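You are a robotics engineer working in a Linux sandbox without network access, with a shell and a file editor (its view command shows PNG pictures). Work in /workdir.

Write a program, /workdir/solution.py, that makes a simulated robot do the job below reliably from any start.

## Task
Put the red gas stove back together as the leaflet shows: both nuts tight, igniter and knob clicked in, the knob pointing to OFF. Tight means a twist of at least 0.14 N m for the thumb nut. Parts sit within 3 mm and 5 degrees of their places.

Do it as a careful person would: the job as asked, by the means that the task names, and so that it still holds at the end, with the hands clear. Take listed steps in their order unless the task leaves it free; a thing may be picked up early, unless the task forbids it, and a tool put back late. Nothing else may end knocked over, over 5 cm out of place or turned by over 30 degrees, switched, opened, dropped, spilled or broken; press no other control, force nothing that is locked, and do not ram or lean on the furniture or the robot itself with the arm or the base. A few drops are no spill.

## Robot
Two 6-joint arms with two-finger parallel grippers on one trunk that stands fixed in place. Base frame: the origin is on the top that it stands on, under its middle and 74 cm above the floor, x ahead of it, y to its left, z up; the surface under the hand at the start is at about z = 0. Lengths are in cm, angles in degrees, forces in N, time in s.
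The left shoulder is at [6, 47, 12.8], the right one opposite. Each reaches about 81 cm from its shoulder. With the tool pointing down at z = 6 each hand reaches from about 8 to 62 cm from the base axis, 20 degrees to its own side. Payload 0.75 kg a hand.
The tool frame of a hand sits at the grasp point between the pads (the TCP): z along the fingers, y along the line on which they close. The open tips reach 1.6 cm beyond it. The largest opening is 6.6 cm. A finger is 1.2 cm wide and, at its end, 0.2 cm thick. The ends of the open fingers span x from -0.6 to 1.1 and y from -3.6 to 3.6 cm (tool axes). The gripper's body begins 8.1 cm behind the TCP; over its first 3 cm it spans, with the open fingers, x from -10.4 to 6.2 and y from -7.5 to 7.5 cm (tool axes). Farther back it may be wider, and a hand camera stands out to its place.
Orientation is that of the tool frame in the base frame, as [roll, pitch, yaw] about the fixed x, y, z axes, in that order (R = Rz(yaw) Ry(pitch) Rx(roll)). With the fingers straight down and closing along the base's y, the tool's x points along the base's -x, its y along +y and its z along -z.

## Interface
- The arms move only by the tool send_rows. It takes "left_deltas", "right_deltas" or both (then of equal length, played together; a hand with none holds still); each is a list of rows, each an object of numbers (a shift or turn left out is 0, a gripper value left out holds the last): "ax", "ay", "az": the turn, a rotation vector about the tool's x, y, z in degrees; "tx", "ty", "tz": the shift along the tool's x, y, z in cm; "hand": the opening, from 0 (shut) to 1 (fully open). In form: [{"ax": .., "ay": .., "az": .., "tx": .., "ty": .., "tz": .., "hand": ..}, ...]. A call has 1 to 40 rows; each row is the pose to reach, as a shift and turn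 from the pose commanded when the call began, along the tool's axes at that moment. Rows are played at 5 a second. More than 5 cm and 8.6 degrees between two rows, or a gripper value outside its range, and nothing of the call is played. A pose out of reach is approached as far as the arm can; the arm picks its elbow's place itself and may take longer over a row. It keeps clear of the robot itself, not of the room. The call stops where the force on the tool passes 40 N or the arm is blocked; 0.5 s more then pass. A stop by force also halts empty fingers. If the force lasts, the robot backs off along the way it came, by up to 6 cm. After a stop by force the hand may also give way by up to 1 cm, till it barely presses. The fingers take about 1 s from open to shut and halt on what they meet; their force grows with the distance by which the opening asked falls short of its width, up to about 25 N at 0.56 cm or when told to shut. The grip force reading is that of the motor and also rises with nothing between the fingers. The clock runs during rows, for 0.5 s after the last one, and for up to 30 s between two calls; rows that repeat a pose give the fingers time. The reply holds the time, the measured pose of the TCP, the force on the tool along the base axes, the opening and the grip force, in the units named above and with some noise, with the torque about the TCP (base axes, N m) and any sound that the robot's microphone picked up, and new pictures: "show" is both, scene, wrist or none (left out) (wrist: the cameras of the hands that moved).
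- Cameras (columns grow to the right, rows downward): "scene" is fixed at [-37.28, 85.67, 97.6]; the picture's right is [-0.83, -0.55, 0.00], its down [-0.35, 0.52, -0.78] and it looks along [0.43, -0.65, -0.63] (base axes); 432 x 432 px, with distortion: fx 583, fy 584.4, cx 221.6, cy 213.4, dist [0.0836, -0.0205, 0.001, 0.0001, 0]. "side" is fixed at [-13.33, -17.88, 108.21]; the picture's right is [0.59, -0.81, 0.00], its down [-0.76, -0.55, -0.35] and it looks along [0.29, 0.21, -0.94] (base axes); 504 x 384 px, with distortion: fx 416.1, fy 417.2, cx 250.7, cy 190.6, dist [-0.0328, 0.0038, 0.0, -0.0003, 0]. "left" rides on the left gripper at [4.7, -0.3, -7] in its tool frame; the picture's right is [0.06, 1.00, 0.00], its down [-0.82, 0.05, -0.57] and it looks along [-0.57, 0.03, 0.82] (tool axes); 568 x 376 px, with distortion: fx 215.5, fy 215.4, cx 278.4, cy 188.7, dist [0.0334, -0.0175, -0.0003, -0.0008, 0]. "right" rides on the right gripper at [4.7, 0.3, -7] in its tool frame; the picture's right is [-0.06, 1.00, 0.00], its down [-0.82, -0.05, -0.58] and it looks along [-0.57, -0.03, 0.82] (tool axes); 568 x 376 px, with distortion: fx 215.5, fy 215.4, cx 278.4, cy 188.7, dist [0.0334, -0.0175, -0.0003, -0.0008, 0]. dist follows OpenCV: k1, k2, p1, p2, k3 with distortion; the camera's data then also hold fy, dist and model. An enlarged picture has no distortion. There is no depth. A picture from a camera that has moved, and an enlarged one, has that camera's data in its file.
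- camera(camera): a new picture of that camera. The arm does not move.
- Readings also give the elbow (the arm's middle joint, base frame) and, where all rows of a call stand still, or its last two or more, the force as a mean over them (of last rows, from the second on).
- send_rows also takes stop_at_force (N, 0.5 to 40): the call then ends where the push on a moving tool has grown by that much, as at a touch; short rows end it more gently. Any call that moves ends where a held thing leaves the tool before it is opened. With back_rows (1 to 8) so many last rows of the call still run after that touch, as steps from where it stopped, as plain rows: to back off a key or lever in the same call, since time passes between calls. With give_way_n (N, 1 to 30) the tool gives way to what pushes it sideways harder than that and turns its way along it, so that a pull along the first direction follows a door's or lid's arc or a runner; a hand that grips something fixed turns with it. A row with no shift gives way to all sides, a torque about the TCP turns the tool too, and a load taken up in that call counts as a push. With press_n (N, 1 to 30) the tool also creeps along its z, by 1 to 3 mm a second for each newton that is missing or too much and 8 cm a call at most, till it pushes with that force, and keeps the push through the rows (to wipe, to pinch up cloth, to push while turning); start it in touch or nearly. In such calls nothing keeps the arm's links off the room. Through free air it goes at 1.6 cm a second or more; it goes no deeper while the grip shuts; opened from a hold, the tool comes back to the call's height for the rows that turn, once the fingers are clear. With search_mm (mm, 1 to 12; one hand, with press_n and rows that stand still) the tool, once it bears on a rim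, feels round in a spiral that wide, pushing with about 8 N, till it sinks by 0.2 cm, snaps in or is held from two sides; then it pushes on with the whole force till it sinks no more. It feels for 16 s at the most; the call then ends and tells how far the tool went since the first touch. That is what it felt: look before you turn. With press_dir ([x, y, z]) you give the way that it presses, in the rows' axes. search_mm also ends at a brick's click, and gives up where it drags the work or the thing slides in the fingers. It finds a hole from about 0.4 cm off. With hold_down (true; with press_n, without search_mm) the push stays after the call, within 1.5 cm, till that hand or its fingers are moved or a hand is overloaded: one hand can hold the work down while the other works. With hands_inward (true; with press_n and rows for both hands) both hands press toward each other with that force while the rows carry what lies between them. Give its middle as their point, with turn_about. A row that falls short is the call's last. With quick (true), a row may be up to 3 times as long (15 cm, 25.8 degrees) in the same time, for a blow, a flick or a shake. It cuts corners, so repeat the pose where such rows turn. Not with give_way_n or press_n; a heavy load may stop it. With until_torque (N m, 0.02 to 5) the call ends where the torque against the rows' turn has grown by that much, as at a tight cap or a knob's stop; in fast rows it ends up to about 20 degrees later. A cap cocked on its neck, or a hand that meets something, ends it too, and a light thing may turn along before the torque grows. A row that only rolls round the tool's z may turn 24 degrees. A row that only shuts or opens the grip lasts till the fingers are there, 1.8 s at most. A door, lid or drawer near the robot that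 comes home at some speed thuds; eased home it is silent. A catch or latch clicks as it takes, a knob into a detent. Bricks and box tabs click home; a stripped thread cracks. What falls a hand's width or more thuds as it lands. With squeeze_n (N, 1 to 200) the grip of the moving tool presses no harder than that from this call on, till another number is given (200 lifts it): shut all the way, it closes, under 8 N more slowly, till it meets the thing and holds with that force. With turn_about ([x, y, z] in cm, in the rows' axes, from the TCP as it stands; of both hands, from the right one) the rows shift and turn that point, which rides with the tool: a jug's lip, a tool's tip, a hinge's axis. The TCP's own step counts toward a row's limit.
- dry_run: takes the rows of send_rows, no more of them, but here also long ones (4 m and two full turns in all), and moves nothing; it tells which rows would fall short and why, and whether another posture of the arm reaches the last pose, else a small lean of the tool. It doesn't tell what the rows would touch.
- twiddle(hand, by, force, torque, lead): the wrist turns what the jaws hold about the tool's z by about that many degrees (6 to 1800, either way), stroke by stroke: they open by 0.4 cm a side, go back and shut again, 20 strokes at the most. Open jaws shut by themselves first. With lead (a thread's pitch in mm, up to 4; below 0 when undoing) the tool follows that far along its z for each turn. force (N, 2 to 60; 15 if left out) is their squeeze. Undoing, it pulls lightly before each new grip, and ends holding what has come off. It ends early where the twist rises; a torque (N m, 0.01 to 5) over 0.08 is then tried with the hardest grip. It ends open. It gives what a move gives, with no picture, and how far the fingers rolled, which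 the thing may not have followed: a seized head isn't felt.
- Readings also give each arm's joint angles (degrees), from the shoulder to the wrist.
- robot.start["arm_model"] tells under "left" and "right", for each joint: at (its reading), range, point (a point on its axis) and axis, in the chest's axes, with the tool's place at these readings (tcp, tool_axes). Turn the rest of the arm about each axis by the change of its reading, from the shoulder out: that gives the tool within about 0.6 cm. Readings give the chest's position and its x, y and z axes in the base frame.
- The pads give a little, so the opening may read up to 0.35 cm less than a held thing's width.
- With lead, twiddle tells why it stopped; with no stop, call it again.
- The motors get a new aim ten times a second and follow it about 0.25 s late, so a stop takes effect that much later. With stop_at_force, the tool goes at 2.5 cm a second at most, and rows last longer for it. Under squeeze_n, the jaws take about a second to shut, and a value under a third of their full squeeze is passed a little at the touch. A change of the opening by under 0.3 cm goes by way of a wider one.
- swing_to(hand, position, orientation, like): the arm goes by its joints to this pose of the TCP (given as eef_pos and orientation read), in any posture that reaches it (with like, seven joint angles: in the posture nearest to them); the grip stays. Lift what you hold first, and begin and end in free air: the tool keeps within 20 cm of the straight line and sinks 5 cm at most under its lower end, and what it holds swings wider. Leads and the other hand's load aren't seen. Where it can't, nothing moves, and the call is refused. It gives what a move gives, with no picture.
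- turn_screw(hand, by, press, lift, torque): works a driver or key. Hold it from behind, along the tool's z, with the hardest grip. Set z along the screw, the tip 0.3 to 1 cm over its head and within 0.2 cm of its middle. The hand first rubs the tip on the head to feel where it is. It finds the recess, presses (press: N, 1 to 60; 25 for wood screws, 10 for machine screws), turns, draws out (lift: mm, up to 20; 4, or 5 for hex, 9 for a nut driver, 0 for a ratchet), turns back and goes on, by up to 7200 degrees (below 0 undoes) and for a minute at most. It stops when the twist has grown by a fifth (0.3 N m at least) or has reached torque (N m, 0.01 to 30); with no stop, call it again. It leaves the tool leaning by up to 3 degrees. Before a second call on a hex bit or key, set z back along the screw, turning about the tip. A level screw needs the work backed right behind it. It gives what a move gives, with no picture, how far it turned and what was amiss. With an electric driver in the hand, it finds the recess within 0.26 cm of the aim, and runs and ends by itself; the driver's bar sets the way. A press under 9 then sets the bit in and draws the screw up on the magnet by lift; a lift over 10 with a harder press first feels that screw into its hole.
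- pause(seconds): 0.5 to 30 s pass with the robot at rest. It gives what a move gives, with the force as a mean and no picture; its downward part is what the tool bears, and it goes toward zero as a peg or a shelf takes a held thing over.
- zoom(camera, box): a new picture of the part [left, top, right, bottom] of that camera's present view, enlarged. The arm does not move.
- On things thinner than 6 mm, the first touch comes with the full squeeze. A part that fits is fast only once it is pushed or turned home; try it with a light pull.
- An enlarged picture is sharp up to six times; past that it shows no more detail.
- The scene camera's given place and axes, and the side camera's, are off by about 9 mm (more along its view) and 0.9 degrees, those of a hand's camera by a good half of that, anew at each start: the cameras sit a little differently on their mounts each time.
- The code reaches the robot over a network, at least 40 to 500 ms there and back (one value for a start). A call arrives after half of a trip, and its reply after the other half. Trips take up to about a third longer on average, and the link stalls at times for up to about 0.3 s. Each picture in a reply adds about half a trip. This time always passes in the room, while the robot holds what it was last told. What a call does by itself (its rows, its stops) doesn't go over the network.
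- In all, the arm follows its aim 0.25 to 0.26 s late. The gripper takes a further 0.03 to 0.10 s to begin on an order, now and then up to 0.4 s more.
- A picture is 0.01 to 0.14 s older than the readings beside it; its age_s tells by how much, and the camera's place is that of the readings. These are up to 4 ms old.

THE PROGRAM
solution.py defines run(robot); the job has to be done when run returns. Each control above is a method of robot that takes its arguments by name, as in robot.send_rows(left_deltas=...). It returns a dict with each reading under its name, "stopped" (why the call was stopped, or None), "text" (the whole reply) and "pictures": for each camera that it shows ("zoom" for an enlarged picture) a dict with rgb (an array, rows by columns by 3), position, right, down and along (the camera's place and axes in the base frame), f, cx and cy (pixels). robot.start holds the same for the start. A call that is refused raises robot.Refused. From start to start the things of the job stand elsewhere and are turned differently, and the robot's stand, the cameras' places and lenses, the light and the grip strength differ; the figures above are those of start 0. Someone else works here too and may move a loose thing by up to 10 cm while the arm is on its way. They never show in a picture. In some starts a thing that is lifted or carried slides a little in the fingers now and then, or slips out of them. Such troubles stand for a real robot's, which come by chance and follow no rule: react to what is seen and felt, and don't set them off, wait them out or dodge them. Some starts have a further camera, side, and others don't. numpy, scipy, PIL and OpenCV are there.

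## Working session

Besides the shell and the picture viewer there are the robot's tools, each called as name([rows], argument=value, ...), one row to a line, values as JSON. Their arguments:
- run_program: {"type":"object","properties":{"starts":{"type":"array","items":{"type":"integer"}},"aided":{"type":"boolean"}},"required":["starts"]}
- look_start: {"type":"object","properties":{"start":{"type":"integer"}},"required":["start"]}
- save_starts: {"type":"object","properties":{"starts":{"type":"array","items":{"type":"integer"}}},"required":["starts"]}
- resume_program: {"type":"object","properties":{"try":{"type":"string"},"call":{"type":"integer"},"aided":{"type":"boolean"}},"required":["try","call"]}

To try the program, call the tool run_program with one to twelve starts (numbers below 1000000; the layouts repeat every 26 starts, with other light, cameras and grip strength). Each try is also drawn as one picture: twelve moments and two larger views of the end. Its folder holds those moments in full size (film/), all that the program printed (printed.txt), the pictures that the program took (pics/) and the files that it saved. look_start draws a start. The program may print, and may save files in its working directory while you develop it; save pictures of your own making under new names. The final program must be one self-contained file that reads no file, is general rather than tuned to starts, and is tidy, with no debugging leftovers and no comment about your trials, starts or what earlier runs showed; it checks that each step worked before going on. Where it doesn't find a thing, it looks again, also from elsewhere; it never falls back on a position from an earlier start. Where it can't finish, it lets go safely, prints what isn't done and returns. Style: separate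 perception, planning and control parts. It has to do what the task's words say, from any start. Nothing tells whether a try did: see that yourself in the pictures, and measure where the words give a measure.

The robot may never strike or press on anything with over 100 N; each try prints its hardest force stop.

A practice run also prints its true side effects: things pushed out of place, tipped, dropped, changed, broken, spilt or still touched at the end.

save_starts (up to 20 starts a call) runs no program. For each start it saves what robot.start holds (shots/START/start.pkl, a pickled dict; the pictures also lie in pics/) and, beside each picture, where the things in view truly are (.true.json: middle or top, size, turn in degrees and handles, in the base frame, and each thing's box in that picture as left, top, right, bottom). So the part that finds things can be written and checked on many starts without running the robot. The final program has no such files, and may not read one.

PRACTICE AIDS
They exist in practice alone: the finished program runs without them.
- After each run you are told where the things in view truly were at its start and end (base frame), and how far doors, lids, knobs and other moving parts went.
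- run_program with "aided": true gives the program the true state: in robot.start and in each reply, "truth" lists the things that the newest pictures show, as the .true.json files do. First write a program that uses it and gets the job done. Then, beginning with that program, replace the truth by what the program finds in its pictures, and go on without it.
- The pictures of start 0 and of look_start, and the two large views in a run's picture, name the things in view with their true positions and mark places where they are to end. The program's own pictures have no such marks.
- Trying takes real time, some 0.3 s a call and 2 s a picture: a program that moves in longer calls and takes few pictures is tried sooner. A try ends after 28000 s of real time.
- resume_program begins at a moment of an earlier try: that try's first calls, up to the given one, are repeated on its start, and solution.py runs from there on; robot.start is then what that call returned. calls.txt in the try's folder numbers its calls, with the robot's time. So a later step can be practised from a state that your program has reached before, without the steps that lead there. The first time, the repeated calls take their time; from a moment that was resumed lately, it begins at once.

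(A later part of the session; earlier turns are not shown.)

```bash
cd /workdir && cat src/20_models.py
```

```text
# ======================================================================================
# Models of the hand, the stove and its parts; each part's origin is under its middle
# ======================================================================================

FULL_OPENING = 6.6
TIPS = np.array([0.3, 0.0, 1.6])  # between the fingers' ends, in the tool's frame
PAD = np.array([0.3, 0.0, 1.1])   # where things are held


def finger_section(opening, side, z, x, y):
    return [(TIPS[0] + a, side * (opening / 2 + b), z) for a in x for b in y]


def finger_solids(opening):
    """Both fingers in the tool's frame."""
    solids = []
    for side in (-1, 1):
        end = finger_section(opening, side, TIPS[2], (-0.5, 0.5), (0.0, 0.17))
        middle = finger_section(opening, side, -2.5, (-1.93, 1.29), (0.39, 1.94))
        root = (finger_section(opening, side, -4.3, (-2.6, 1.65), (0.55, 2.7))
                + finger_section(opening, side, -5.4, (-3.0, 2.6), (0.6, 2.8))
                + finger_section(opening, side, -8.0, (-3.0, 2.6), (0.6, 2.8)))
        solids += [Block(end + middle, 'finger'), Block(middle + root, 'finger', traced=False)]
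    return solids


def grid(x, y, z, step):
    """Points that fill a box."""
    return np.array(list(itertools.product(*(np.linspace(a, b, int((b - a) / step) + 2) for a, b in (x, y, z)))))


def finger_points(opening):
    """Points on the fingers, in the tool's frame."""
    points = []
    for z in np.r_[np.linspace(TIPS[2], -2.5, 11), np.linspace(-3.4, -8, 6)]:
        back, front, inner, outer = (np.interp(-z, (-TIPS[2], 2.5, 4.3, 5.4), row) for row in (
            (-0.5, -1.93, -2.6, -3.0), (0.5, 1.29, 1.65, 2.6), (0.0, 0.39, 0.55, 0.6), (0.17, 1.94, 2.7, 2.8)))
        for side in (-1, 1):
            points += finger_section(opening, side, z, np.linspace(back, front, 5), (inner, outer))
    return np.array(points)


HAND_POINTS = np.concatenate([grid((-10.4, 6.2), (-3.5, 3.5), (-12, -8.1), 2.5), grid((3.2, 6.2), (-2, 2), (-7, -6), 2),
                              grid((-3.5, 3.5), (-7.5, 7.5), (-12, -8.1), 2.5), grid((-3, 3), (-3, 3), (-22, -14), 3)])


def robot_solids(shoulders):
    """The pole in the middle and the arms' stands."""
    solids = [Lathe([(0, 0), (5.3, 0), (5.3, 5), (4, 12), (3, 60), (0, 60)], 'finger')]
    for x, y, _ in shoulders:
        solids += [Lathe([(0, 0), (10.8, 0), (10.8, 1.2), (6.5, 1.2), (6.5, 16), (0, 16)], 'finger', (x, y)),
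                   box((x - 21, x), (y - 5.5, y + 5.5), (0, 6), 'finger')]
    return solids


def hole(radius, z, at=(0, 0)):
    return Lathe([(radius, z + 0.01), (0, z + 0.01)], 'unknown', at=at)


# The stove's origin is under the burner, x points to the gas canister and -y to the word OFF.
FOOT, FLOOR, BRACKET, SOCKET_TOP, LEDGE, RIM, SHAFT_TOP = 1.51, 1.79, 2.59, 3.91, 5.95, 6.55, 7.7
STUDS = (0.0, -5.8), (0.0, 5.8)
SOCKET, SHAFT = (4.0, 0.0), (14.87, -7.25)
STUD_TOP = 3.53


def case_solids():
    well, walls = 9.45, (FOOT, RIM)
    arch = [(14.8 + 4.7 * np.cos(a), 4.27 + 4.23 * np.sin(a)) for a in np.linspace(0, np.pi, 17)]
    solids = [box((-well, well), (-well, well), (FOOT, FLOOR), 'floor'),
              box((-1.58, 1.58), (-7.6, 7.6), (BRACKET - 0.2, BRACKET), 'steel'),
              box((10.12, 19.54), (-11.3, -4.51), (FOOT, RIM - 0.03), 'black', bevel=0.2),
              slab([(10.1, FOOT), (19.5, FOOT), *arch], (-4.34, 11.27), 'red', traced=False),
              Lathe([(0.75, FLOOR), (0.75, SOCKET_TOP), (0.345, SOCKET_TOP), (0.345, 2.5), (0, 2.5)], 'black', SOCKET),
              Lathe([(0.39, BRACKET), (0.39, 3.15), (0.27, 3.45), (0, 3.45)], 'brass'),
              Lathe([(0.29, RIM), (0.29, SHAFT_TOP - 0.15), (0.2, SHAFT_TOP), (0, SHAFT_TOP)], 'brass', SHAFT)]
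    for side, stud in zip((-1, 1), STUDS):
        solids += [box((-10.12, 10.12), (side * well, side * 11.3), walls, 'red', bevel=0.1),
                   box((side * well, side * 10.12), (-well, well), walls, 'red', bevel=0.1),
                   Lathe([(0.285, BRACKET), (0.285, STUD_TOP - 0.15), (0.2, STUD_TOP), (0, STUD_TOP)], 'steel', stud),
                   *(box((end * 7.04, end * well), (side * 7.04, side * well), (LEDGE - 0.1, LEDGE), 'steel')
                     for end in (-1, 1))]
    return solids


def body_solids():
    return [box((-1.39, 1.39), (-7.2, 7.2), (0, 0.26), 'cast'), *(hole(0.39, 0.26, stud) for stud in STUDS),
            Lathe([(1.33, 0.26), (1.33, 3.72), (2.8, 3.72), (2.8, 4.8), (2.27, 4.8), (2.27, 4.04),
                   (0.9, 4.04), (0.9, 0.4), (0, 0.4)], 'cast')]


SLOTS = [turn(z=45 + 90 * n) @ shift(10.02) @ turn(z=180) for n in range(4)]
PLATE_TOP, SLOT_TOP = 0.25, 1.47


def plate_solids():
    solids = [box((-9.25, 9.25), (-9.25, 9.25), (0, PLATE_TOP), 'steel', bore=5.3),
              Lathe([(5.19, 0), (5.5, 0), (5.5, PLATE_TOP), (5.5, 2.0), (5.19, 2.0), (5.19, 0)], 'steel')]
    for slot in SLOTS:
        solids += [box((-1.43, 1.43), (-0.5, 0.5), (PLATE_TOP, SLOT_TOP), 'steel', slot),
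                   box((-1.24, 1.24), (-0.29, 0.29), (SLOT_TOP, SLOT_TOP + 0.01), 'unknown', slot)]
    return solids


def ring_solids():
    return [Lathe([(1.62, 0), (2.2, 0), (2.2, 0.6), (2.75, 0.6), (2.9, 1.7), (1.62, 1.7), (1.62, 0)], 'brass')]


def cap_solids():
    return [Lathe([(0, 0), (1.55, 0), (1.55, 0.95), (2.8, 0.95), (2.8, 1.26), (0, 1.6)], 'black')]


def knob_solids():
    """The pointer lies along +x."""
    return [rod(1.8, (0, 1.18), 'black'), box((-1.71, 1.71), (-0.55, 0.55), (0.9, 2.8), 'black', bevel=0.2),
            box((0.2, 1.47), (-0.16, 0.16), (2.8, 2.81), 'white')]


def nut_solids():
    return [Lathe([(0.33, 0), (0.8, 0), (0.8, 0.53), (1.05, 0.53), (1.05, 1.53), (0.33, 1.6), (0.33, 0)], 'brass'),
            hole(0.33, 1.6)]


def knurled_solids():
    """The nut with its thirty teeth, as an enlarged picture shows it."""
    teeth = [(*radius * rotation((angle + end) * UP)[:2, 0], z) for end in (0, 180) for z in (0.53, 1.53)
             for radius, angle in ((1.015, -6), (1.107, 0), (1.015, 6))]
    return [*(Block(apply(turn(z=angle), teeth), 'unknown') for angle in range(0, 180, 12)),
            rod(0.8, (0, 0.53), 'brass'), Lathe([(0.9, 1.53), (0.4, 1.6), (0, 1.6)], 'brass', traced=False),
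            hole(0.33, 1.6)]


def igniter_solids():
    return [Lathe([(0, 0), (0.3, 0), (0.3, 1.05), (0, 1.05)], 'unknown', traced=False),
            Lathe([(0, 1.05), (0.6, 1.05), (0.6, 3.78), (0.4, 4.2), (0, 4.2)], 'white'), rod(0.11, (4.2, 5.5), 'cast')]


def prong_solids():
    """The origin is under the tab and the long arm lies along +x."""
    sides = (-0.15, 0.15)
    return [slab([(-1.1, 0), (1.1, 0), (1.1, 1.9), (-1.1, 1.9)], sides, 'black'),
            slab([(-1.1, 1.83), (1.1, 1.83), (2.0, 3.24), (2.0, 4.3), (-2.0, 4.3), (-2.0, 3.01)], sides, 'black'),
            slab([(1.99, 3.24), (6.0, 3.74), (6.0, 4.3), (1.99, 4.3)], sides, 'black')]


IGNITER_IN_BOARD = shift(z=0.8)
PRONGS_IN_RACK = [shift(y=y, z=1.2) for y in (-6, -2, 2, 6)]


def board_solids():
    """The origin is under the igniter's holder."""
    return [box((-14.5, 2.5), (-2.2, 2.2), (0, 0.5), 'wood'), rod(1.1, (0.5, 1.86), 'wood')]


def rack_solids():
    return [box((-2.5, 4.5), (-8, 8), (0, 1.12), 'wood'),
            *(box((-1.63, 1.63), (-0.68, 0.68), (-0.08, 1.15), 'wood', seat) for seat in PRONGS_IN_RACK)]


def filled(solids, content, places):
    """A holder's solids together with those of what it holds."""
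    return solids + [solid.moved(place) for place in places for solid in content]


def leaflet_solids():
    """The origin is at the middle of its foot; it leans toward +x."""
    return [slab([(0, 0), (0.4, 0), (13.6, 26.3), (13.2, 26.5)], (-21, 21), 'white')]


@dataclass(eq=False)
class Kind:
    """A kind of thing and the way to hold it."""

    name: str
    solids: list
    period: float = 360.0  # the turn after which it looks the same; 0 for a round thing
    grips: tuple = ()      # (point between the pads, heading of the hand) for upright grasps
    width: float = 0.0     # between the pads when held
    gape: float = 0.0      # opening of the fingers round it
    stands: bool = True    # whether it can be set down upright on the table
    on_axis: bool = False  # whether it must be held on the wrist's axis
    lying: tuple = ()      # other ways in which it can rest on the table

    def __post_init__(self):
        self.skin = np.concatenate([solid.skin(1.0) for solid in self.solids])
        self.middle = (self.skin.min(0) + self.skin.max(0)) / 2
        self.size = 2 * np.linalg.norm(self.skin - self.middle, axis=1).max()
        self.pad = PAD * (not self.on_axis, 1, 1)
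        self.turns = [turn(z=angle) for angle in np.arange(0, 360, self.period or 15)]


def across(point, headings=(0, 180)):
    return [(np.array(point, float), angle) for angle in headings]


CASE = Kind('stove', case_solids())
LEAFLET = Kind('leaflet', leaflet_solids())
BOARD = Kind('parts board', board_solids())
RACK = Kind('prong rack', rack_solids())
IGNITER = Kind('igniter', igniter_solids(), 0, across((0, 0, 2.6), (0,)), 1.1, 3.2, stands=False)
BODY = Kind('burner body', body_solids(), 180, across((0, 0, 4.1), range(0, 180, 15)), 5.56, FULL_OPENING)
NUT = Kind('thumb nut', nut_solids(), 0, across((0, 0, 1.15), (0,)), 2.08, 3.4, on_axis=True,
           lying=(shift(x=-0.8, z=1.07) @ turn(y=90),))
KNURLED = knurled_solids()
PLATE = Kind('drip plate', plate_solids(), 90,
             [grip for angle in range(-30, 31, 15)
              for grip in across(rotation(angle * UP) @ (5.35, 0, 1.15), (angle + 90, angle - 90))], 0.26, 2.2)
RING = Kind('flame ring', ring_solids(), 0, across((0, 0, 1.15), (0,)), 5.7, FULL_OPENING)
CAP = Kind('burner cap', cap_solids(), 0, across((0, 0, 1.05), (0,)), 5.48, FULL_OPENING)
PRONG = Kind('pan prong', prong_solids(), 360, across((0.3, 0, 2.8)), 0.2, 2.0, stands=False)
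KNOB = Kind('stove knob', knob_solids(), 360, across((0, 0, 2.0)), 1.05, 3.0)


class Thing:
    """A thing and its pose, given in the frame of what holds it: another thing, a hand or, if None, the table."""

    def __init__(self, kind, local, holder=None):
        self.kind, self.local, self.holder = kind, local, holder

    @property
    def frame(self):
        return self.local if self.holder is None else self.holder.frame @ self.local

    @property
    def middle(self):
        return apply(self.frame, self.kind.middle)

    @property
    def root(self):
        """The thing at the bottom of the stack."""
        return self.holder.root if isinstance(self.holder, Thing) else self

    def put(self, frame, holder=None):
        self.local = from_vector(to_vector(frame if holder is None else inverse(holder.frame) @ frame))
        self.holder = holder

    def rides_on(self, other):
        return self.holder is other or (isinstance(self.holder, Thing) and self.holder.rides_on(other))


@dataclass
class Seat:
    """A place for a thing, in the frame of its holder."""

    holder: Thing
    local: np.ndarray
    depth: float = 0.0          # how far the thing sinks after it first meets the holder
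    peck: tuple = (0.09, 0.09)  # how far beside the seat to aim when it does not sink
    clicks: bool = False
    thread: float = 0.0         # how far the thing is then screwed down
    lean: float = 45.0          # the most that the hand may lean there

    @property
    def frame(self):
        return self.local if self.holder is None else self.holder.frame @ self.local


class Scene:
    """What is known to be on the table."""

    def __init__(self, shoulders):
        self.robot = (robot_solids(shoulders), np.eye(4))
        self.things = []

    def all(self, kind):
        return [thing for thing in self.things if thing.kind is kind]

    def one(self, kind):
        return next(iter(self.all(kind)), None)

    def bodies(self, *left_out):
        return [(thing.kind.solids, thing.frame) for thing in self.things if thing not in left_out]

    def obstacles(self, *left_out):
        return [*self.bodies(*left_out), self.robot]
```

```bash
cd /workdir && cat src/30_edges.py src/35_find.py src/40_calibration.py
```

```text
# ======================================================================================
# Perception: fitting a solid's edges to pictures
# ======================================================================================

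class View:
    """A picture, the pose of its camera (x right, y down, z along), the fingers in it and the table's tone."""

    def __init__(self, picture, frame=None, fingers=(), table=None):
        self.fingers, self.table, self.shares = list(fingers), table, None
        self.rgb = np.ascontiguousarray(picture['rgb'])
        self.smooth = cv2.GaussianBlur(self.rgb.astype(np.float32), (0, 0), 0.6)
        self.size = np.array(self.rgb.shape[1::-1])
        self.focal = np.array([picture['f'], picture.get('fy', picture['f'])], float)
        self.enlarged = self.focal[0] > 450
        self.centre = np.array([picture['cx'], picture['cy']], float)
        self.lens = np.asarray(picture.get('dist', np.zeros(5)), float)
        left, _, right = np.linalg.svd(np.c_[picture['right'], picture['down'], picture['along']])
        self.read_frame = pose(picture['position'], left @ right)
        self.frame = self.read_frame if frame is None else frame

    def distort(self, flat):
        k1, k2, p1, p2, k3 = self.lens
        x, y = flat[..., 0], flat[..., 1]
        square = np.minimum(x * x + y * y, 3.0)
        gain = 1 + square * (k1 + square * (k2 + square * k3))
        return np.stack([x * gain + 2 * p1 * x * y + p2 * (square + 2 * x * x),
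                         y * gain + 2 * p2 * x * y + p1 * (square + 2 * y * y)], -1)

    def project(self, points):
        local = apply(inverse(self.frame), points)
        flat = np.where(local[..., 2:] > 0.5, local[..., :2] / np.maximum(local[..., 2:], 0.5), 99.0)
        return self.distort(flat) * self.focal + self.centre

    def rays(self, pixels):
        wanted = (np.asarray(pixels, float) - self.centre) / self.focal
        flat = wanted.copy()
        for _ in range(6):
            flat += wanted - self.distort(flat)
        return unit(np.concatenate([flat, np.ones_like(flat[..., :1])], -1)) @ self.frame[:3, :3].T

    def on_plane(self, pixels, height):
        """Where the rays through these pixels meet the level plane at that height."""
        rays, eye = self.rays(pixels), self.frame[:3, 3]
        return eye + rays * ((height - eye[2]) / np.minimum(rays[..., 2:], -1e-3))

    def holds(self, pixels, margin=0.0):
        return ((pixels >= margin) & (pixels <= self.size - 1 - margin)).all(-1)

    def colours(self, pixels):
        """Colours at a two-dimensional array of pixels."""
        return cv2.remap(self.smooth, pixels.astype(np.float32), None, cv2.INTER_CUBIC,
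                         borderMode=cv2.BORDER_REPLICATE)


def tone(colours):
    """Brightness and two hues on a logarithmic scale, so that differences ignore exposure."""
    red, green, blue = np.moveaxis(np.log(np.maximum(colours, 0) + 20.0), -1, 0)
    return np.stack([(red + green + blue) / 3, red - green, green - blue], -1)


class Trace:
    """The visible edges of one body in one view, with the colour step expected across each."""

    def __init__(self, view, solids, frame, others, spacing=5.0):
        self.view = view
        eye = view.frame[:3, 3]
        local_eye = apply(inverse(frame), eye)
        scale = np.median([distance(solid.centre, local_eye) for solid in solids]) / view.focal[0]
        self.step = spacing * scale
        pieces = [piece for solid in solids if solid.traced for piece in solid.outline(local_eye, self.step)]
        sharp, tangents, points = (np.concatenate(column) for column in zip(*pieces))
        edge = np.concatenate([np.full(len(piece[0]), n) for n, piece in enumerate(pieces)])
        index = np.flatnonzero(view.holds(view.project(apply(frame, sharp)), 4))
        world = apply(frame, sharp[index])
        pixels = view.project(world)
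        along = unit(view.project(world + 0.01 * tangents[index] @ frame[:3, :3].T) - pixels)
        across = np.c_[-along[:, 1], along[:, 0]]
        rays = np.concatenate([unit(world - eye), view.rays(pixels + 1.3 * across),
                               view.rays(pixels - 1.3 * across)])
        depth, paint, normal, owner = (np.split(column, 3) for column in
                                       cast_rays([(solids, frame), *view.fingers, *others], eye, rays))
        keep = depth[0] > np.linalg.norm(world - eye, axis=1) - 0.06
        keep &= (owner[1] == 0) | (owner[2] == 0)
        keep &= (paint[1] != paint[2]) | (np.abs(normal[1] - normal[2])[:, 2] > 0.4)
        keep &= ~(np.isin(paint[1], DARK) & np.isin(paint[2], DARK) & (owner[1] != owner[2]))
        sides = [tone(PAINT_COLOURS[paint[n]] * (0.5 + 0.5 * np.clip(normal[n][:, 2:], 0, 1))) for n in (1, 2)]
        self.index, self.edge = index[keep], edge[index[keep]]
        self.points, self.tangents = points[self.index], tangents[self.index]
        self.expected = (sides[0] - sides[1])[keep]
        unknown = PAINT_NAMES.index('unknown')
        self.open_minded = ((paint[1] == unknown) | (paint[2] == unknown))[keep]

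    def search(self, frame, reach):
        """Looks across each edge for colour steps, and rates how well each fits the expected one."""
        world = apply(frame, self.points)
        self.anchor = self.view.project(world)
        along = unit(self.view.project(world + 0.01 * self.tangents @ frame[:3, :3].T) - self.anchor)
        self.across = np.c_[-along[:, 1], along[:, 0]]
        offsets = np.arange(-reach - 2.5, reach + 2.6, 0.5)
        line = self.anchor[:, None] + offsets[:, None] * self.across[:, None]
        profile = sum(self.view.colours(line + side * along[:, None]) for side in (-1.2, 0, 1.2)) / 3
        slope = np.linalg.norm(profile[:, 2:] - profile[:, :-2], axis=2)[:, 2:-2]
        before, peak, after = slope[:, :-2], slope[:, 1:-1], slope[:, 2:]
        tones = tone(profile)
        step = tones[:, 8:] - tones[:, :-8]
        expected = self.expected[:, None]
        share = (step[..., 1:] * expected[..., 1:]).sum(2) / ((expected[..., 1:] ** 2).sum(2) + 1e-3)
        hue_error = np.linalg.norm(step[..., 1:] - np.clip(share, 0.45, 1.8)[..., None] * expected[..., 1:], axis=2)
        hue_error /= 0.2 + 0.25 * np.linalg.norm(expected[..., 1:], axis=2) + 0.15 * np.abs(step[..., 0])
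        light = step[..., 0] * np.sign(expected[..., 0])
        light_error = np.maximum(0.6 * np.abs(expected[..., 0]) - 0.2 - light, 0) / 0.35
        likeness = np.where(self.open_minded[:, None], 0.7, np.exp(-hue_error ** 2 - light_error ** 2))
        strength = np.tanh(np.linalg.norm(step, axis=2) / 0.35) * np.tanh(np.maximum(peak - 2.5, 0) / 12)
        is_peak = (peak >= before) & (peak > after) & self.view.holds(line[:, 4:-4], 2)
        self.merit = np.where(is_peak, likeness * strength, 0)
        self.offsets = offsets[4:-4] + 0.25 * (before - after) / np.minimum(before - 2 * peak + after, -1e-6)

    def position(self, frame):
        return ((self.view.project(apply(frame, self.points)) - self.anchor) * self.across).sum(1)

    def match(self, frame, width):
        """For each point the offset to the likeliest step near it, and that step's weight."""
        gaps = self.offsets - self.position(frame)[:, None]
        weights = self.merit / (1 + (gaps / width) ** 2) ** 2
        rows, best = np.arange(len(gaps)), weights.argmax(1)
        return np.where(weights[rows, best] > 0, gaps[rows, best], 0), weights[rows, best]


@dataclass
class Fit:
    frame: np.ndarray
    support: float
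    points: int
    information: np.ndarray
    traces: list = field(default_factory=list)


def fit_pose(views, solids, start, spread, others=(), reach=8.0, pivot=np.eye(4)):
    """Moves a body from start till its edges lie on those in the views.

    spread is the doubt about start: shifts along and turns about the axes of the body's pivot frame.
    Support is the share of its visible edges that the pictures bear out.
    """
    prior = np.diag(1 / np.asarray(spread, float) ** 2)
    back = inverse(pivot)

    def placed(vector):
        return start @ pivot @ from_vector(vector) @ back

    state, information, traces = np.zeros(6), prior, []
    stages = [reach / 2 ** n for n in range(8) if reach / 2 ** n > 3.5] + [3.0, 2.0]
    for stage in stages:
        traces = [Trace(view, solids, placed(state), others) for view in views]
        traces = [trace for trace in traces if len(trace.points) > 3]
        if not traces:
            return Fit(start, 0.0, 0, prior)
        slopes = []
        for trace in traces:
            trace.search(placed(state), np.ceil(stage))
            slopes.append(np.stack([trace.position(placed(state + 0.01 * axis)) / 0.01 for axis in np.eye(6)], 1))
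        slopes = np.concatenate(slopes)
        for width in np.geomspace(stage, max(stage / 3, 0.8), 5):
            gaps, weights = map(np.concatenate, zip(*(trace.match(placed(state), width) for trace in traces)))
            weighted = slopes.T * weights
            information = weighted @ slopes + prior
            state = state + np.linalg.solve(information, weighted @ gaps - prior @ state)
    weights = np.concatenate([trace.match(placed(state), 1.5)[1] for trace in traces])
    return Fit(placed(state), float((weights > 0.15).mean()), len(weights), information, traces)




# ======================================================================================
# Perception: finding things by their colours
# ======================================================================================

# For each paint its tone less the table's, and how far that varies.
TONES = {
    'table': ((-0.1, 0.0, 0.0), (0.5, 0.07, 0.07)), 'red': ((-0.85, 1.3, 0.4), (0.6, 0.3, 0.25)),
    'steel': ((0.0, 0.23, 0.19), (0.4, 0.08, 0.09)), 'cast': ((-0.4, 0.21, 0.17), (0.45, 0.08, 0.09)),
    'floor': ((-0.95, 0.44, 0.43), (0.35, 0.17, 0.15)), 'black': ((-1.25, 0.25, 0.23), (0.42, 0.15, 0.2)),
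    'brass': ((-0.45, 0.38, 1.2), (0.5, 0.1, 0.33)), 'wood': ((-0.4, 0.46, 0.77), (0.4, 0.09, 0.2)),
    'white': ((0.1, 0.23, 0.17), (0.5, 0.15, 0.1)),
}


def table_tone(pictures):
    """The tone of the table top: the bluest wide surface in these pictures."""
    tones = np.concatenate([tone(picture['rgb'][:180:4, ::4].astype(float)).reshape(-1, 3) for picture in pictures])
    blueness = -tones[:, 1:].sum(1)
    return np.median(tones[np.abs(blueness - np.percentile(blueness, 88)) < 0.05], axis=0)


def paint_shares(view, pixels):
    """How well each paint matches at these pixels, from 0 to 1."""
    column, row = np.moveaxis(np.clip(np.rint(pixels), 0, view.size - 1).astype(int), -1, 0)
    tones = tone(view.smooth[row, column]) - view.table
    shares = np.full((*tones.shape[:-1], len(PAINTS)), 0.5, np.float32)
    for name, (mean, spread) in TONES.items():
        likeness = 1.6 * np.exp(-0.5 * (((tones - mean) / spread) ** 2).sum(-1))
        shares[..., PAINT_NAMES.index(name)] = np.minimum(likeness, 1)
    return shares


def pixel_grid(low, high, step):
    return np.stack(np.meshgrid(*(np.arange(a, b, step) for a, b in zip(low, high))), -1)


class Chart:
    """What paint the views show over a level grid, at any height, where nothing known is in the way."""

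    def __init__(self, views, known, middle, half, step):
        self.step, self.layers, self.sources = step, {}, []
        self.cells = pixel_grid(np.subtract(middle, half), np.add(middle, half), step)
        for view in views:
            pixels = pixel_grid((1.5, 1.5), view.size + 2, 4)
            depth, _, _, owner = cast_rays([*view.fingers, *known], view.frame[:3, 3], view.rays(pixels).reshape(-1, 3))
            hidden = np.where(owner >= 0, depth, np.inf).reshape(pixels.shape[:2]).astype(np.float32)
            if view.shares is None:
                view.shares = paint_shares(view, pixel_grid((0, 0), view.size, 1))
            self.sources.append((view, view.shares, cv2.erode(hidden, np.ones((3, 3)))))

    def layer(self, height):
        if height not in self.layers:
            points = np.dstack([self.cells, np.full(self.cells.shape[:2], height)])
            total = np.full((*points.shape[:2], 1), 1e-12, np.float32)
            sums = total * np.r_[0.6, np.full(len(PAINTS) - 1, 0.15)].astype(np.float32)
            for view, shares, hidden in self.sources:
                pixels = view.project(points)
                seen = np.nonzero(view.holds(pixels, 1))
                column, row = np.rint(pixels[seen]).astype(int).T
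                span = np.linalg.norm(points[seen] - view.frame[:3, 3], axis=1)
                free = hidden[row // 4, column // 4] > span + 3
                weight = (free * ((view.frame[2, 3] - height) / span ** 3) ** 2)[:, None]
                total[seen] += weight
                sums[seen] += weight * shares[row, column]
            self.layers[height] = np.ascontiguousarray(np.moveaxis(sums / total, 2, 0))
        return self.layers[height]

    def mean(self, points, paints):
        """For each cell, how well these points match their paints when their origin lies on it."""
        rows, columns = self.cells.shape[:2]
        total = np.zeros((rows, columns), np.float32)
        for (x, y), z, paint in zip(np.rint(points[:, :2] / self.step).astype(int), points[:, 2], paints):
            if abs(x) < columns and abs(y) < rows:
                part = self.layer(float(np.rint(z / 0.8) * 0.8))[paint]
                total[max(-y, 0):rows - max(y, 0), max(-x, 0):columns - max(x, 0)] += (
                    part[max(y, 0):rows + min(y, 0), max(x, 0):columns + min(x, 0)])
        return total / len(points)

    def candidates(self, solids, rest, yaws, period, count):
        """(score, pose) of the places where a body in this resting pose matches best."""
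        skin = apply(rest, np.concatenate([solid.skin(1.0) for solid in solids]))
        low, high = skin.min(0)[:2], skin.max(0)[:2]
        step = np.sqrt(np.prod(high - low)) / 11
        gap = 0.6 + 0.25 * min(skin[:, 2].max(), 6)
        flat = pixel_grid(low - gap - 2 * step, high + gap + 2 * step, step)
        ground, eye = np.c_[flat.reshape(-1, 2), np.zeros(flat.size // 2)], 1e4 * UP
        rays = unit(ground - eye)
        depth, paint, _, owner = cast_rays([(solids, rest)], eye, rays)
        tops = eye + depth[:, None] * rays
        inside = np.flatnonzero((owner == 0) & (tops[:, 2] < 10))
        away = step * cv2.distanceTransform((owner < 0).reshape(flat.shape[:2]).astype(np.uint8), cv2.DIST_L2, 5)
        outside = np.flatnonzero((away > gap) & (away < gap + 1.5 * step))
        outside = outside[::len(outside) // 40 + 1]
        scores = np.array([self.mean(apply(turn(z=yaw), tops[inside]), paint[inside])
                           * self.mean(apply(turn(z=yaw), ground[outside]), 0 * outside) ** 2 for yaw in yaws])
        found = []
        for _ in range(count):
            best = np.unravel_index(scores.argmax(), scores.shape)
            place = self.cells[best[1:]]
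            found.append((float(scores[best]), shift(*place) @ turn(z=yaws[best[0]]) @ rest))
            near = np.linalg.norm(self.cells - place, axis=2) < max(4 * step, 2.0)
            alike = np.abs(wrap(np.subtract(yaws, yaws[best[0]]), period or 360)) < 35
            scores[alike[:, None, None] & near] = 0
        return found


def coverage(view, solids, frame, others):
    """How many pixels a body covers in a view, and how well they match its paints."""
    corners = view.project(apply(frame, np.concatenate([solid.skin(3.0) for solid in solids])))
    low, high = np.clip([corners.min(0), corners.max(0)], 0, view.size - 1)
    if (high - low).min() < 2:
        return 0.0, 0.0
    step = max(np.sqrt(np.prod(high - low)) / 30, 1)
    pixels = pixel_grid(low, high, step).reshape(-1, 2)
    _, paint, _, owner = cast_rays([(solids, frame), *view.fingers, *others], view.frame[:3, 3], view.rays(pixels))
    own = np.flatnonzero(owner == 0)
    if len(own) < 4:
        return 0.0, 0.0
    return len(own) * step ** 2, float(paint_shares(view, pixels[own])[np.arange(len(own)), paint[own]].mean())


def verify(views, solids, start, known, reach=6.0):
    """Fits a body that lies on the table in the two views that show most of it; rates it from 0 to 1."""
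    views = sorted(views, key=lambda view: -coverage(view, solids, start, known)[0])[:2]
    lying = pose(axes=start[:3, :3].T)
    fit = fit_pose(views, solids, start, (1, 1, 0.1, 0.3, 0.3, 10), known, reach, pivot=lying)
    areas, shares = np.array([coverage(view, solids, fit.frame, known) for view in views]).T
    return fit.support * (areas @ shares) / (areas.sum() + 20), fit.frame


# ======================================================================================
# Perception: calibrating an arm and its camera
# ======================================================================================

def best_fit(views, solids, starts, spread, others=(), reach=8.0, enough=0.75, **options):
    """The best of the fits from several starts; the first that is good enough ends the search."""
    best = None
    for start in starts:
        fit = fit_pose(views, solids, start, spread, others, reach, **options)
        if best is None or fit.support * np.sqrt(fit.points) > best.support * np.sqrt(best.points):
            best = fit
        if best.support >= enough:
            break
    return best


def around(frame, step):
    """The frame itself, then eight frames beside it."""
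    moves = sorted(itertools.product((0, -step, step), repeat=2), key=np.linalg.norm)
    return [shift(*move) @ frame for move in moves]


def find_fingers(pictures, mount, opening):
    """The camera's pose in the tool's frame, from the fingers' outline in pictures taken at several places."""
    tool = shift(z=50) @ turn(x=180)
    brightest = np.max([picture['rgb'] for picture in pictures], axis=0)
    view = View(dict(pictures[0], rgb=brightest), tool @ mount)
    fit = best_fit([view], finger_solids(opening), around(tool, 0.6), (0.5, 0.5, 0.5, 0.5, 0.5, 0.5),
                   reach=12, enough=1.0)
    return inverse(fit.frame) @ view.frame, fit


def spot_stove(view, guess):
    """Fits the empty stove in a view whose camera may be some degrees off."""
    spread = (2, 2, 2, 4, 4, 4)
    fit = best_fit([view], CASE.solids, around(guess, 1.2), spread, reach=16, enough=0.6)
    if fit.support < 0.55:
        chart = Chart([view], [], guess[:2, 3], (32, 32), 1.0)
        for _, place in chart.candidates(CASE.solids, np.eye(4), list(range(0, 360, 10)), 360, 3):
            rival = best_fit([view], CASE.solids, around(place, 1.2), spread, reach=16, enough=0.6)
            fit = max(fit, rival, key=lambda entry: entry.support)
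    return fit


def whitener(information, floor):
    """Turns a pose's error into independent errors of unit size."""
    covariance = np.linalg.inv(information) + np.diag(np.repeat(floor, 3) ** 2.0)
    return np.linalg.cholesky(np.linalg.inv(covariance)).T


def calibrate(chain, mount, finger_fit, sightings, stove):
    """Joint offsets, camera mount and stove pose that best explain (joints, stove in camera, fit) sightings."""
    doubt = np.r_[0.5, 0.5, 0.5, 1.5, 1.5, 1.5, np.full(6, np.inf), np.inf, np.inf, 0.1, 0.05, 0.05, np.inf]
    finger_weight = whitener(finger_fit.information, (0.03, 0.05))
    weights = [whitener(fit.information, (0.05, 0.12)) for _, _, fit in sightings]

    def errors(state):
        camera = inverse(from_vector(state[6:12])) @ mount
        placed = stove @ from_vector(state[12:])
        seen = [weight @ to_vector(inverse(chain.forward(joints + state[:6]) @ camera @ sight) @ placed)
                for (joints, sight, _), weight in zip(sightings, weights)]
        return np.concatenate([state / doubt, finger_weight @ state[6:12], *seen])

    result = least_squares(errors, np.zeros(18), loss='soft_l1', f_scale=2.0)
    state, misfits = result.x, np.linalg.norm(result.fun[24:].reshape(-1, 6), axis=1)
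    return state[:6], inverse(from_vector(state[6:12])) @ mount, stove @ from_vector(state[12:]), misfits
```

```bash
cd /workdir && cat src/45_sight.py src/50_chain.py src/60_plans.py
```

```text
# ======================================================================================
# Perception: keeping the scene up to date
# ======================================================================================

TABLE_TOP = (28, 0), (44, 72)  # middle and half size of where things may be


class Sight:
    """Finds things in views and keeps their poses in step with what the views show."""

    def __init__(self, scene):
        self.scene = scene
        self.refuted = []  # (kind, pose) of what a closer look did not bear out

    def whole(self, thing):
        """The solids of a thing with all that rides on it, and the other bodies."""
        riders = [other for other in self.scene.things if other.rides_on(thing)]
        solids = thing.kind.solids + [solid.moved(inverse(thing.frame) @ rider.frame)
                                      for rider in riders for solid in rider.kind.solids]
        return solids, self.scene.obstacles(thing, *riders)

    def rivals(self, views, thing, middle, half, count=4):
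        """(quality, pose) of the likeliest places of a thing on this part of the table, the best first."""
        solids, others = self.whole(thing)
        kind, large = thing.kind, thing.kind.size > 30
        chart = Chart(views, others, middle, half, 1.0 if large else 0.5)
        found = []
        for rest in (np.eye(4), *kind.lying):
            upright = rest[2, 2] > 0.9
            period = kind.period if upright else 360
            yaws = (-10, 0, 10) if kind is LEAFLET else np.arange(0, period or 1, 10 if kind.size > 6 else 30)
            for _, place in chart.candidates(solids, rest, list(yaws), period, count):
                quality, frame = verify(views, solids, place, others, 16 if large else 6)
                frame = slid(place, shift(z=place[2, 3] - frame[2, 3]) @ frame)
                found.append((quality * (1 if upright else 0.7) * self.credit(kind, frame, others), frame))
        return sorted(found, key=lambda entry: -entry[0])

    def credit(self, kind, frame, others):
        """How credible a place is: not where something else is, and hardly where the thing was missed."""
        middle = apply(frame, kind.middle)
        if kind.size < 30 and least_gap(middle[None], others, 0.6) < min(0.6, middle[2]):
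            return 0.0
        return 0.5 ** sum(other is kind and distance(apply(place, kind.middle), middle) < 1.5
                          for other, place in self.refuted)

    def search(self, views, thing, middle=TABLE_TOP[0], half=TABLE_TOP[1], least=0.28):
        """Looks for a thing on the table; tells whether it is there."""
        quality, frame = self.rivals(views, thing, middle, half)[0]
        if quality >= least:
            thing.put(frame)
        return quality >= least

    def fit(self, view, thing, pivot, spread, shifts=((0, 0, 0),), reach=10.0):
        """Fits a thing from these shifts of its pose; shifts and spread are along the axes of the pivot."""
        solids, others = self.whole(thing)
        start = thing.frame
        starts = [pivot @ pose(move) @ inverse(pivot) @ start for move in shifts]
        if thing.kind is NUT and view.enlarged:
            solids, starts = KNURLED, [frame @ turn(z=angle) for frame in starts for angle in (0, 4, 8)]
        fit = best_fit([view], solids, starts, spread, others, reach, pivot=inverse(start) @ pivot)
        if not thing.kind.period:
            fit.frame = fit.frame @ turn(z=-rotation_vector(inverse(start) @ fit.frame)[2])
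        return fit

    def track(self, view, thing, across, height, tilt, yaw, least=0.4, step=0.0, reach=10.0):
        """Moves a resting thing to where the view shows it, given these doubts; tells whether it is there."""
        shifts = [frame[:3, 3] for frame in around(np.eye(4), step)] if step else [np.zeros(3)]
        pivot = pose(apply(thing.frame, thing.kind.middle * UP))
        fit = self.fit(view, thing, pivot, (across, across, height, tilt, tilt, yaw), shifts, reach)
        if fit.support < least or fit.points < 12:
            return False
        thing.put(fit.frame if thing.kind is CASE else slid(thing.frame, fit.frame), thing.holder)
        return True

    def track_held(self, view, thing, least=0.3):
        """Corrects the pose of a thing in the hand, where it can slide and turn between the pads."""
        pivot = thing.holder.frame @ pose(thing.kind.pad)
        fit = self.fit(view, thing, pivot, (0.1, 0.06, 0.1, 1.0, 2.0, 2.0))
        if fit.support < 0.5:
            shifts = [(x, 0, z) for x in (0, -0.3, 0.3) for z in (0, 0.4)]
            wide = self.fit(view, thing, pivot, (0.3, 0.06, 0.3, 1.5, 8.0, 2.0), shifts, 16)
            if wide.support > fit.support + 0.08:
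                fit = wide
        if fit.support >= least:
            thing.put(fit.frame, thing.holder)
        return fit.support >= least

    def misfit(self, view, thing):
        """How far, and by how many degrees, a resting thing is seen to be from its pose."""
        fit = self.fit(view, thing, pose(thing.middle), (0.2, 0.2, 0.4, 3, 3, 3))
        if fit.support < 0.4:
            return np.inf, np.inf
        return distance(apply(fit.frame, thing.kind.middle), thing.middle), angle_between(fit.frame, thing.frame)

    def read_pointer(self, view, knob):
        """Turns the knob's pose by half a turn if its white mark is at the other end."""
        marks = [[(end * x, 0, 2.8) for x in np.linspace(0.5, 1.3, 9)] for end in (1, -1)]
        ahead, behind = view.colours(view.project(apply(knob.frame, marks))).mean((1, 2))
        if behind > ahead:
            knob.local = knob.local @ turn(z=180)


# ======================================================================================
# Planning: the arms' kinematics
# ======================================================================================

class Chain:
    """One arm. Its joints: waist, shoulder (0 = upright), elbow (0 = straight), roll, pitch, roll."""

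    LOWEST = np.array([-170, -85, 12, -170, 12, -168])
    HIGHEST = np.array([170, 77, 163, 170, 123, 168])

    def __init__(self, model, chest):
        shoulder, elbow, wrist = (np.array(model['point'][n]) for n in (1, 3, 5))
        self.shoulder = shoulder + chest
        self.links = distance(shoulder, elbow), distance(elbow, wrist), distance(wrist, model['tcp'])

    def frames(self, joints):
        """The poses of the elbow, the wrist and the tool."""
        elbow = pose(self.shoulder) @ turn(z=joints[0]) @ turn(y=joints[1]) @ shift(z=self.links[0])
        wrist = elbow @ turn(y=joints[2]) @ shift(z=self.links[1])
        return elbow, wrist, wrist @ turn(z=joints[3]) @ turn(y=joints[4]) @ pose(
            self.links[2] * UP, rotation(joints[5] * UP))

    def forward(self, joints):
        return self.frames(joints)[2]

    def solve(self, tool):
        """The joints for a pose of the tool, elbow up; beyond its reach the elbow comes out straight."""
        upper, fore, hand = self.links
        wrist = tool[:3, 3] - hand * tool[:3, 2] - self.shoulder
        bend = np.arccos(np.clip((wrist @ wrist - upper ** 2 - fore ** 2) / (2 * upper * fore), -1, 1))
        lean = np.arctan2(np.hypot(*wrist[:2]), wrist[2]) - np.arctan2(fore * np.sin(bend), upper + fore * np.cos(bend))
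        waist = heading(wrist)
        rest = (rotation(waist * UP) @ rotation((0, np.degrees(lean + bend), 0))).T @ tool[:3, :3]
        return np.r_[waist, np.degrees([lean, bend, np.arctan2(rest[1, 2], rest[0, 2]),
                                        np.arccos(np.clip(rest[2, 2], -1, 1)), np.arctan2(rest[2, 1], -rest[2, 0])])]

    def room(self, joints):
        """Degrees left to the nearest joint limit."""
        return float(np.minimum(joints - self.LOWEST, self.HIGHEST - joints).min())

    def slopes(self, joints, point):
        """How a point of the tool shifts for each degree of each joint (3 x 6)."""
        here = apply(self.forward(joints), point)
        return np.array([apply(self.forward(joints + 0.1 * axis), point) - here for axis in np.eye(6)]).T / 0.1


# ======================================================================================
# Planning: grasps and ways
# ======================================================================================

# Poses for looking at a place: (distance short of it, height, lean, roll).
CALIBRATION_POSES = [(6, 20, 0, 0), (6, 19, 0, 75), (6, 19, 0, -75), (13, 15, 25, 0),
                     (10, 24, 8, 0), (8, 21, 10, 45), (8, 21, 10, -45)]
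# Rings of pictures round an arm's stand: (bearings, radius, height, lean).
PANS = [((-85, -45, -5, 35), 15, 33, 4), ((50, 20, -10, -40, -70, -100), 32, 24, 0)]
SEARCH_POSES = [(6, 20, 0, 0), (0, 22, 0, 90), (0, 22, 0, -90), (14, 26, 5, 0)]
PITCH, MOST_STROKES = 0.1, 48
TIGHT = 0.16                  # N m
STROKE = 70                   # how far the hand turns a nut before it takes a new grip
STROKE_HEADINGS = (125, -55)  # of the hand in the stove's frame, so that a stroke passes the burner
PECKS = [(0, 0), (0, 0), (1, 0), (-1, 0), (0, 1), (0, -1), (2, 0), (-2, 0)]


def hand_pose(position, azimuth=0.0, lean=0.0):
    """The tool pointing down, its camera looking along azimuth; a lean points the fingers that way too."""
    return pose(position) @ turn(z=azimuth) @ turn(y=180 - lean)


def outpost(arm, bearing, radius, height, lean=0.0, roll=0.0):
    """A pose of the hand at this bearing and distance from the arm's stand."""
    place = arm.chain.shoulder * (1, 1, 0) + radius * rotation(bearing * UP)[:, 0] + height * UP
    return hand_pose(place, bearing + roll, lean)


def raised(frame, height):
    return shift(z=height) @ frame


def drawn_in(arm, tool, least_bend=18):
    """The pose itself, or the nearest one toward the shoulder that the arm reaches."""
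    inward = pose(0.25 * unit((arm.chain.shoulder - tool[:3, 3]) * (1, 1, 0)))
    for _ in range(200):
        if arm.chain.solve(tool)[2] > least_bend:
            break
        tool = inward @ tool
    return tool


def clearance(tool, opening, obstacles):
    """The room round the hand in cm; its body counts with 1 cm less than its fingers, and 2 cm is plenty."""
    return min(least_gap(apply(tool, finger_points(opening)), obstacles, 2.0),
               least_gap(apply(tool, HAND_POINTS), obstacles, 3.0) - 1.0)


def backed_off(arm, tool, obstacles):
    """The pose itself, or the nearest one toward the shoulder that is in reach and has plenty of room."""
    tool = drawn_in(arm, tool)
    inward = pose(unit((arm.chain.shoulder - tool[:3, 3]) * (1, 1, 0)) + 0.3 * UP)
    for _ in range(25):
        if clearance(tool, FULL_OPENING, obstacles) >= 2:
            break
        tool = inward @ tool
    return tool


def headroom(points, obstacles, room):
    """How far the points must rise to have that much room."""
    return next((height for height in np.arange(0, 9, 0.5) if least_gap(points + height * UP, obstacles, room) >= room), 9)


def plan_way(arm, goal, obstacles, load=None):
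    """Joint readings that lead over the obstacles to the goal; load holds the points of a held thing."""
    outline = np.concatenate([finger_points(arm.opening), HAND_POINTS, *([] if load is None else [load])])
    chain = arm.chain

    def room(joints):
        """The gap to the known things, and the height over the table."""
        points = apply(chain.forward(joints + arm.offsets), outline)
        return least_gap(points, obstacles, 3.0), points[:, 2].min()

    def climb(tool, height, radius):
        rise = max(height - tool[2, 3], 0)
        steps = [arm.solve(drawn_in(arm, raised(tool, part))) for part in np.linspace(0, rise, int(rise / 3) + 2)[1:]]
        top = drawn_in(arm, raised(tool, rise))
        inward = (chain.shoulder - top[:3, 3]) * (1, 1, 0)
        if np.linalg.norm(inward) > radius:
            steps.append(arm.solve(pose(inward - radius * unit(inward)) @ top))
        return [np.clip(step, chain.LOWEST + 2, chain.HIGHEST - 2) for step in steps]

    end = arm.solve(goal)
    ends = room(arm.joints), room(end)
    ways = [[end]] + [climb(arm.frame, height, radius) + climb(goal, height, radius)[::-1] + [end]
                      for height in (10, 15, 20, 25, 31) for radius in (np.inf, 33, 25)]
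    best, best_slack = None, -np.inf
    for way in ways:
        steps = np.concatenate([np.linspace(a, b, int(np.abs(b - a).max() / 3) + 2)[1:]
                                for a, b in zip([arm.joints, *way], way)])
        places = np.array([apply(chain.forward(step + arm.offsets), TIPS) for step in steps])
        asides = [np.linalg.norm((places - apply(tool, TIPS))[:, :2], axis=1) for tool in (arm.frame, goal)]
        needed = np.minimum(*(np.multiply(gaps, 0.8) - 0.15 + 0.3 * aside[:, None] for gaps, aside in zip(ends, asides)))
        slack = ([room(step) for step in steps] - np.minimum(needed, (2.5, 7.0))).min()
        if slack > best_slack:
            best, best_slack = way, slack
        if slack >= 0:
            break
    if best_slack < -1.5:
        raise Trouble(f'no free way for the {arm.side} arm')
    return best


@dataclass
class Move:
    """One arm takes a thing, seen as source, with the tool at grasp in its frame, and brings it to the seat."""

    arm: object
    grasp: np.ndarray
    source: np.ndarray
    seat: Seat
    cost: float


def grasps(kind, most_lean):
    """(cost, tool in the thing's frame) for the ways to hold it."""
    return [((lean / 15) ** 2 + 0.3 * (lean < 0), hand_pose(point, azimuth, lean) @ pose(-kind.pad))
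            for point, azimuth in kind.grips for lean in (0, 8, 16, 24, 32, 40, -8, -16, -24, -32, -40)
            if abs(lean) <= most_lean]


def strain(arm, tool):
    """A cost for how near to its limits the arm is at this pose and just above it."""
    joints = arm.chain.solve(tool)
    room = min(arm.chain.room(joints), arm.chain.room(arm.chain.solve(raised(tool, 2.5))))
    return np.inf if room < 2 else max(14 - room, 0) ** 2 / 40 + (joints[5] / 200) ** 2 + (joints[3] / 100) ** 2


def best_turn(arm, kind, frame, grasp, obstacles):
    """(cost, pose) of the best among the equal poses of a thing, for the hand to be at it."""
    best = np.inf, frame
    options = [(strain(arm, frame @ spin @ grasp), frame @ spin) for spin in kind.turns]
    for cost, option in sorted(options, key=lambda entry: entry[0]):
        if cost >= best[0]:
            break
        room = clearance(option @ grasp, kind.gape, obstacles)
        if room > 0.05:
            best = min(best, (cost + 0.2 / room, option), key=lambda entry: entry[0])
    return best


def best_seating(arm, kind, seat, grasp, obstacles):
    """(cost, pose) of the best way for a held thing to sit in its seat."""
    if not seat.thread:
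        return best_turn(arm, kind, seat.frame, grasp, obstacles)
    options = [seat.frame @ turn(z=angle - yaw_of(grasp)) for angle in STROKE_HEADINGS]
    return min(((max(strain(arm, option @ grasp @ turn(z=roll)) for roll in (0, STROKE)), option) for option in options),
               key=lambda entry: entry[0])


def plan_move(arms, kind, source, seat, obstacles):
    """The best way for one of the arms to bring a thing from source to the seat, or None."""
    best = None
    for extra, grasp in sorted(grasps(kind, seat.lean), key=lambda entry: entry[0]):
        for arm in arms:
            if best and extra >= best.cost:
                return best
            taking, taken = best_turn(arm, kind, source, grasp, obstacles)
            if np.isfinite(taking):
                cost = extra + taking + best_seating(arm, kind, seat, grasp, obstacles)[0]
                if cost < (best.cost if best else np.inf):
                    best = Move(arm, grasp, taken, seat, cost)
    return best


def table_stops(scene, thing, arms):
    """Free places on the table to set a thing down in between, the handiest for all arms first."""
    obstacles, stops = scene.obstacles(thing), []
    for x, y in itertools.product(np.arange(2, 54, 2.5), np.arange(-45, 46, 2.5)):
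        reaches = [np.hypot(*(arm.chain.shoulder[:2] - (x, y))) for arm in arms]
        if max(reaches) < 68 and min(reaches) > 22:
            column = [(x, y, z) for z in (0.5, 2, 4, 8)]
            room = min(solid.gap(apply(inverse(frame), column)).min() for solids, frame in obstacles for solid in solids)
            room -= thing.kind.size / 2
            if room > 2:
                stops.append((max(max(reaches) - 54, 0) + 8 / room, x, y))
    return [Seat(None, shift(x, y)) for _, x, y in sorted(stops)]


def plan_step(scene, arms, thing, seat, spare_seats=()):
    """The next move toward the seat: straight there, or to a stop from which either arm takes it on."""
    obstacles, detour = scene.obstacles(thing), 6.0
    best = plan_move(arms, thing.kind, thing.frame, seat, obstacles)
    if best is None or best.cost > detour:
        least = best.cost if best else np.inf
        stops = list(spare_seats)
        if thing.kind.stands:
            stops += table_stops(scene, thing, arms)[:12:2] + table_stops(scene, thing, [nearest(arms, thing.frame)])[:3]
        for stop in stops:
            second = plan_move(arms, thing.kind, stop.frame, seat, obstacles)
            first = second and second.cost + detour < least and plan_move(arms, thing.kind, thing.frame, stop, obstacles)
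            if first and first.cost + second.cost + detour < least:
                best, least = first, first.cost + second.cost + detour
    return best


def nearest(arms, frame):
    return min(arms, key=lambda arm: distance(arm.chain.shoulder, frame[:3, 3]))


def best_pairing(scene, arms, things, seats):
    """(thing, seat) pairs such that as few things as possible need a stop on their way."""
    def cost(thing, seat):
        move = plan_move(arms, thing.kind, thing.frame, seat, scene.obstacles(thing))
        return min(move.cost, 12) if move else 12

    pairings = [list(zip(order, seats)) for order in itertools.permutations(things)]
    return min(pairings, key=lambda pairs: sum(cost(*pair) for pair in pairs))
```

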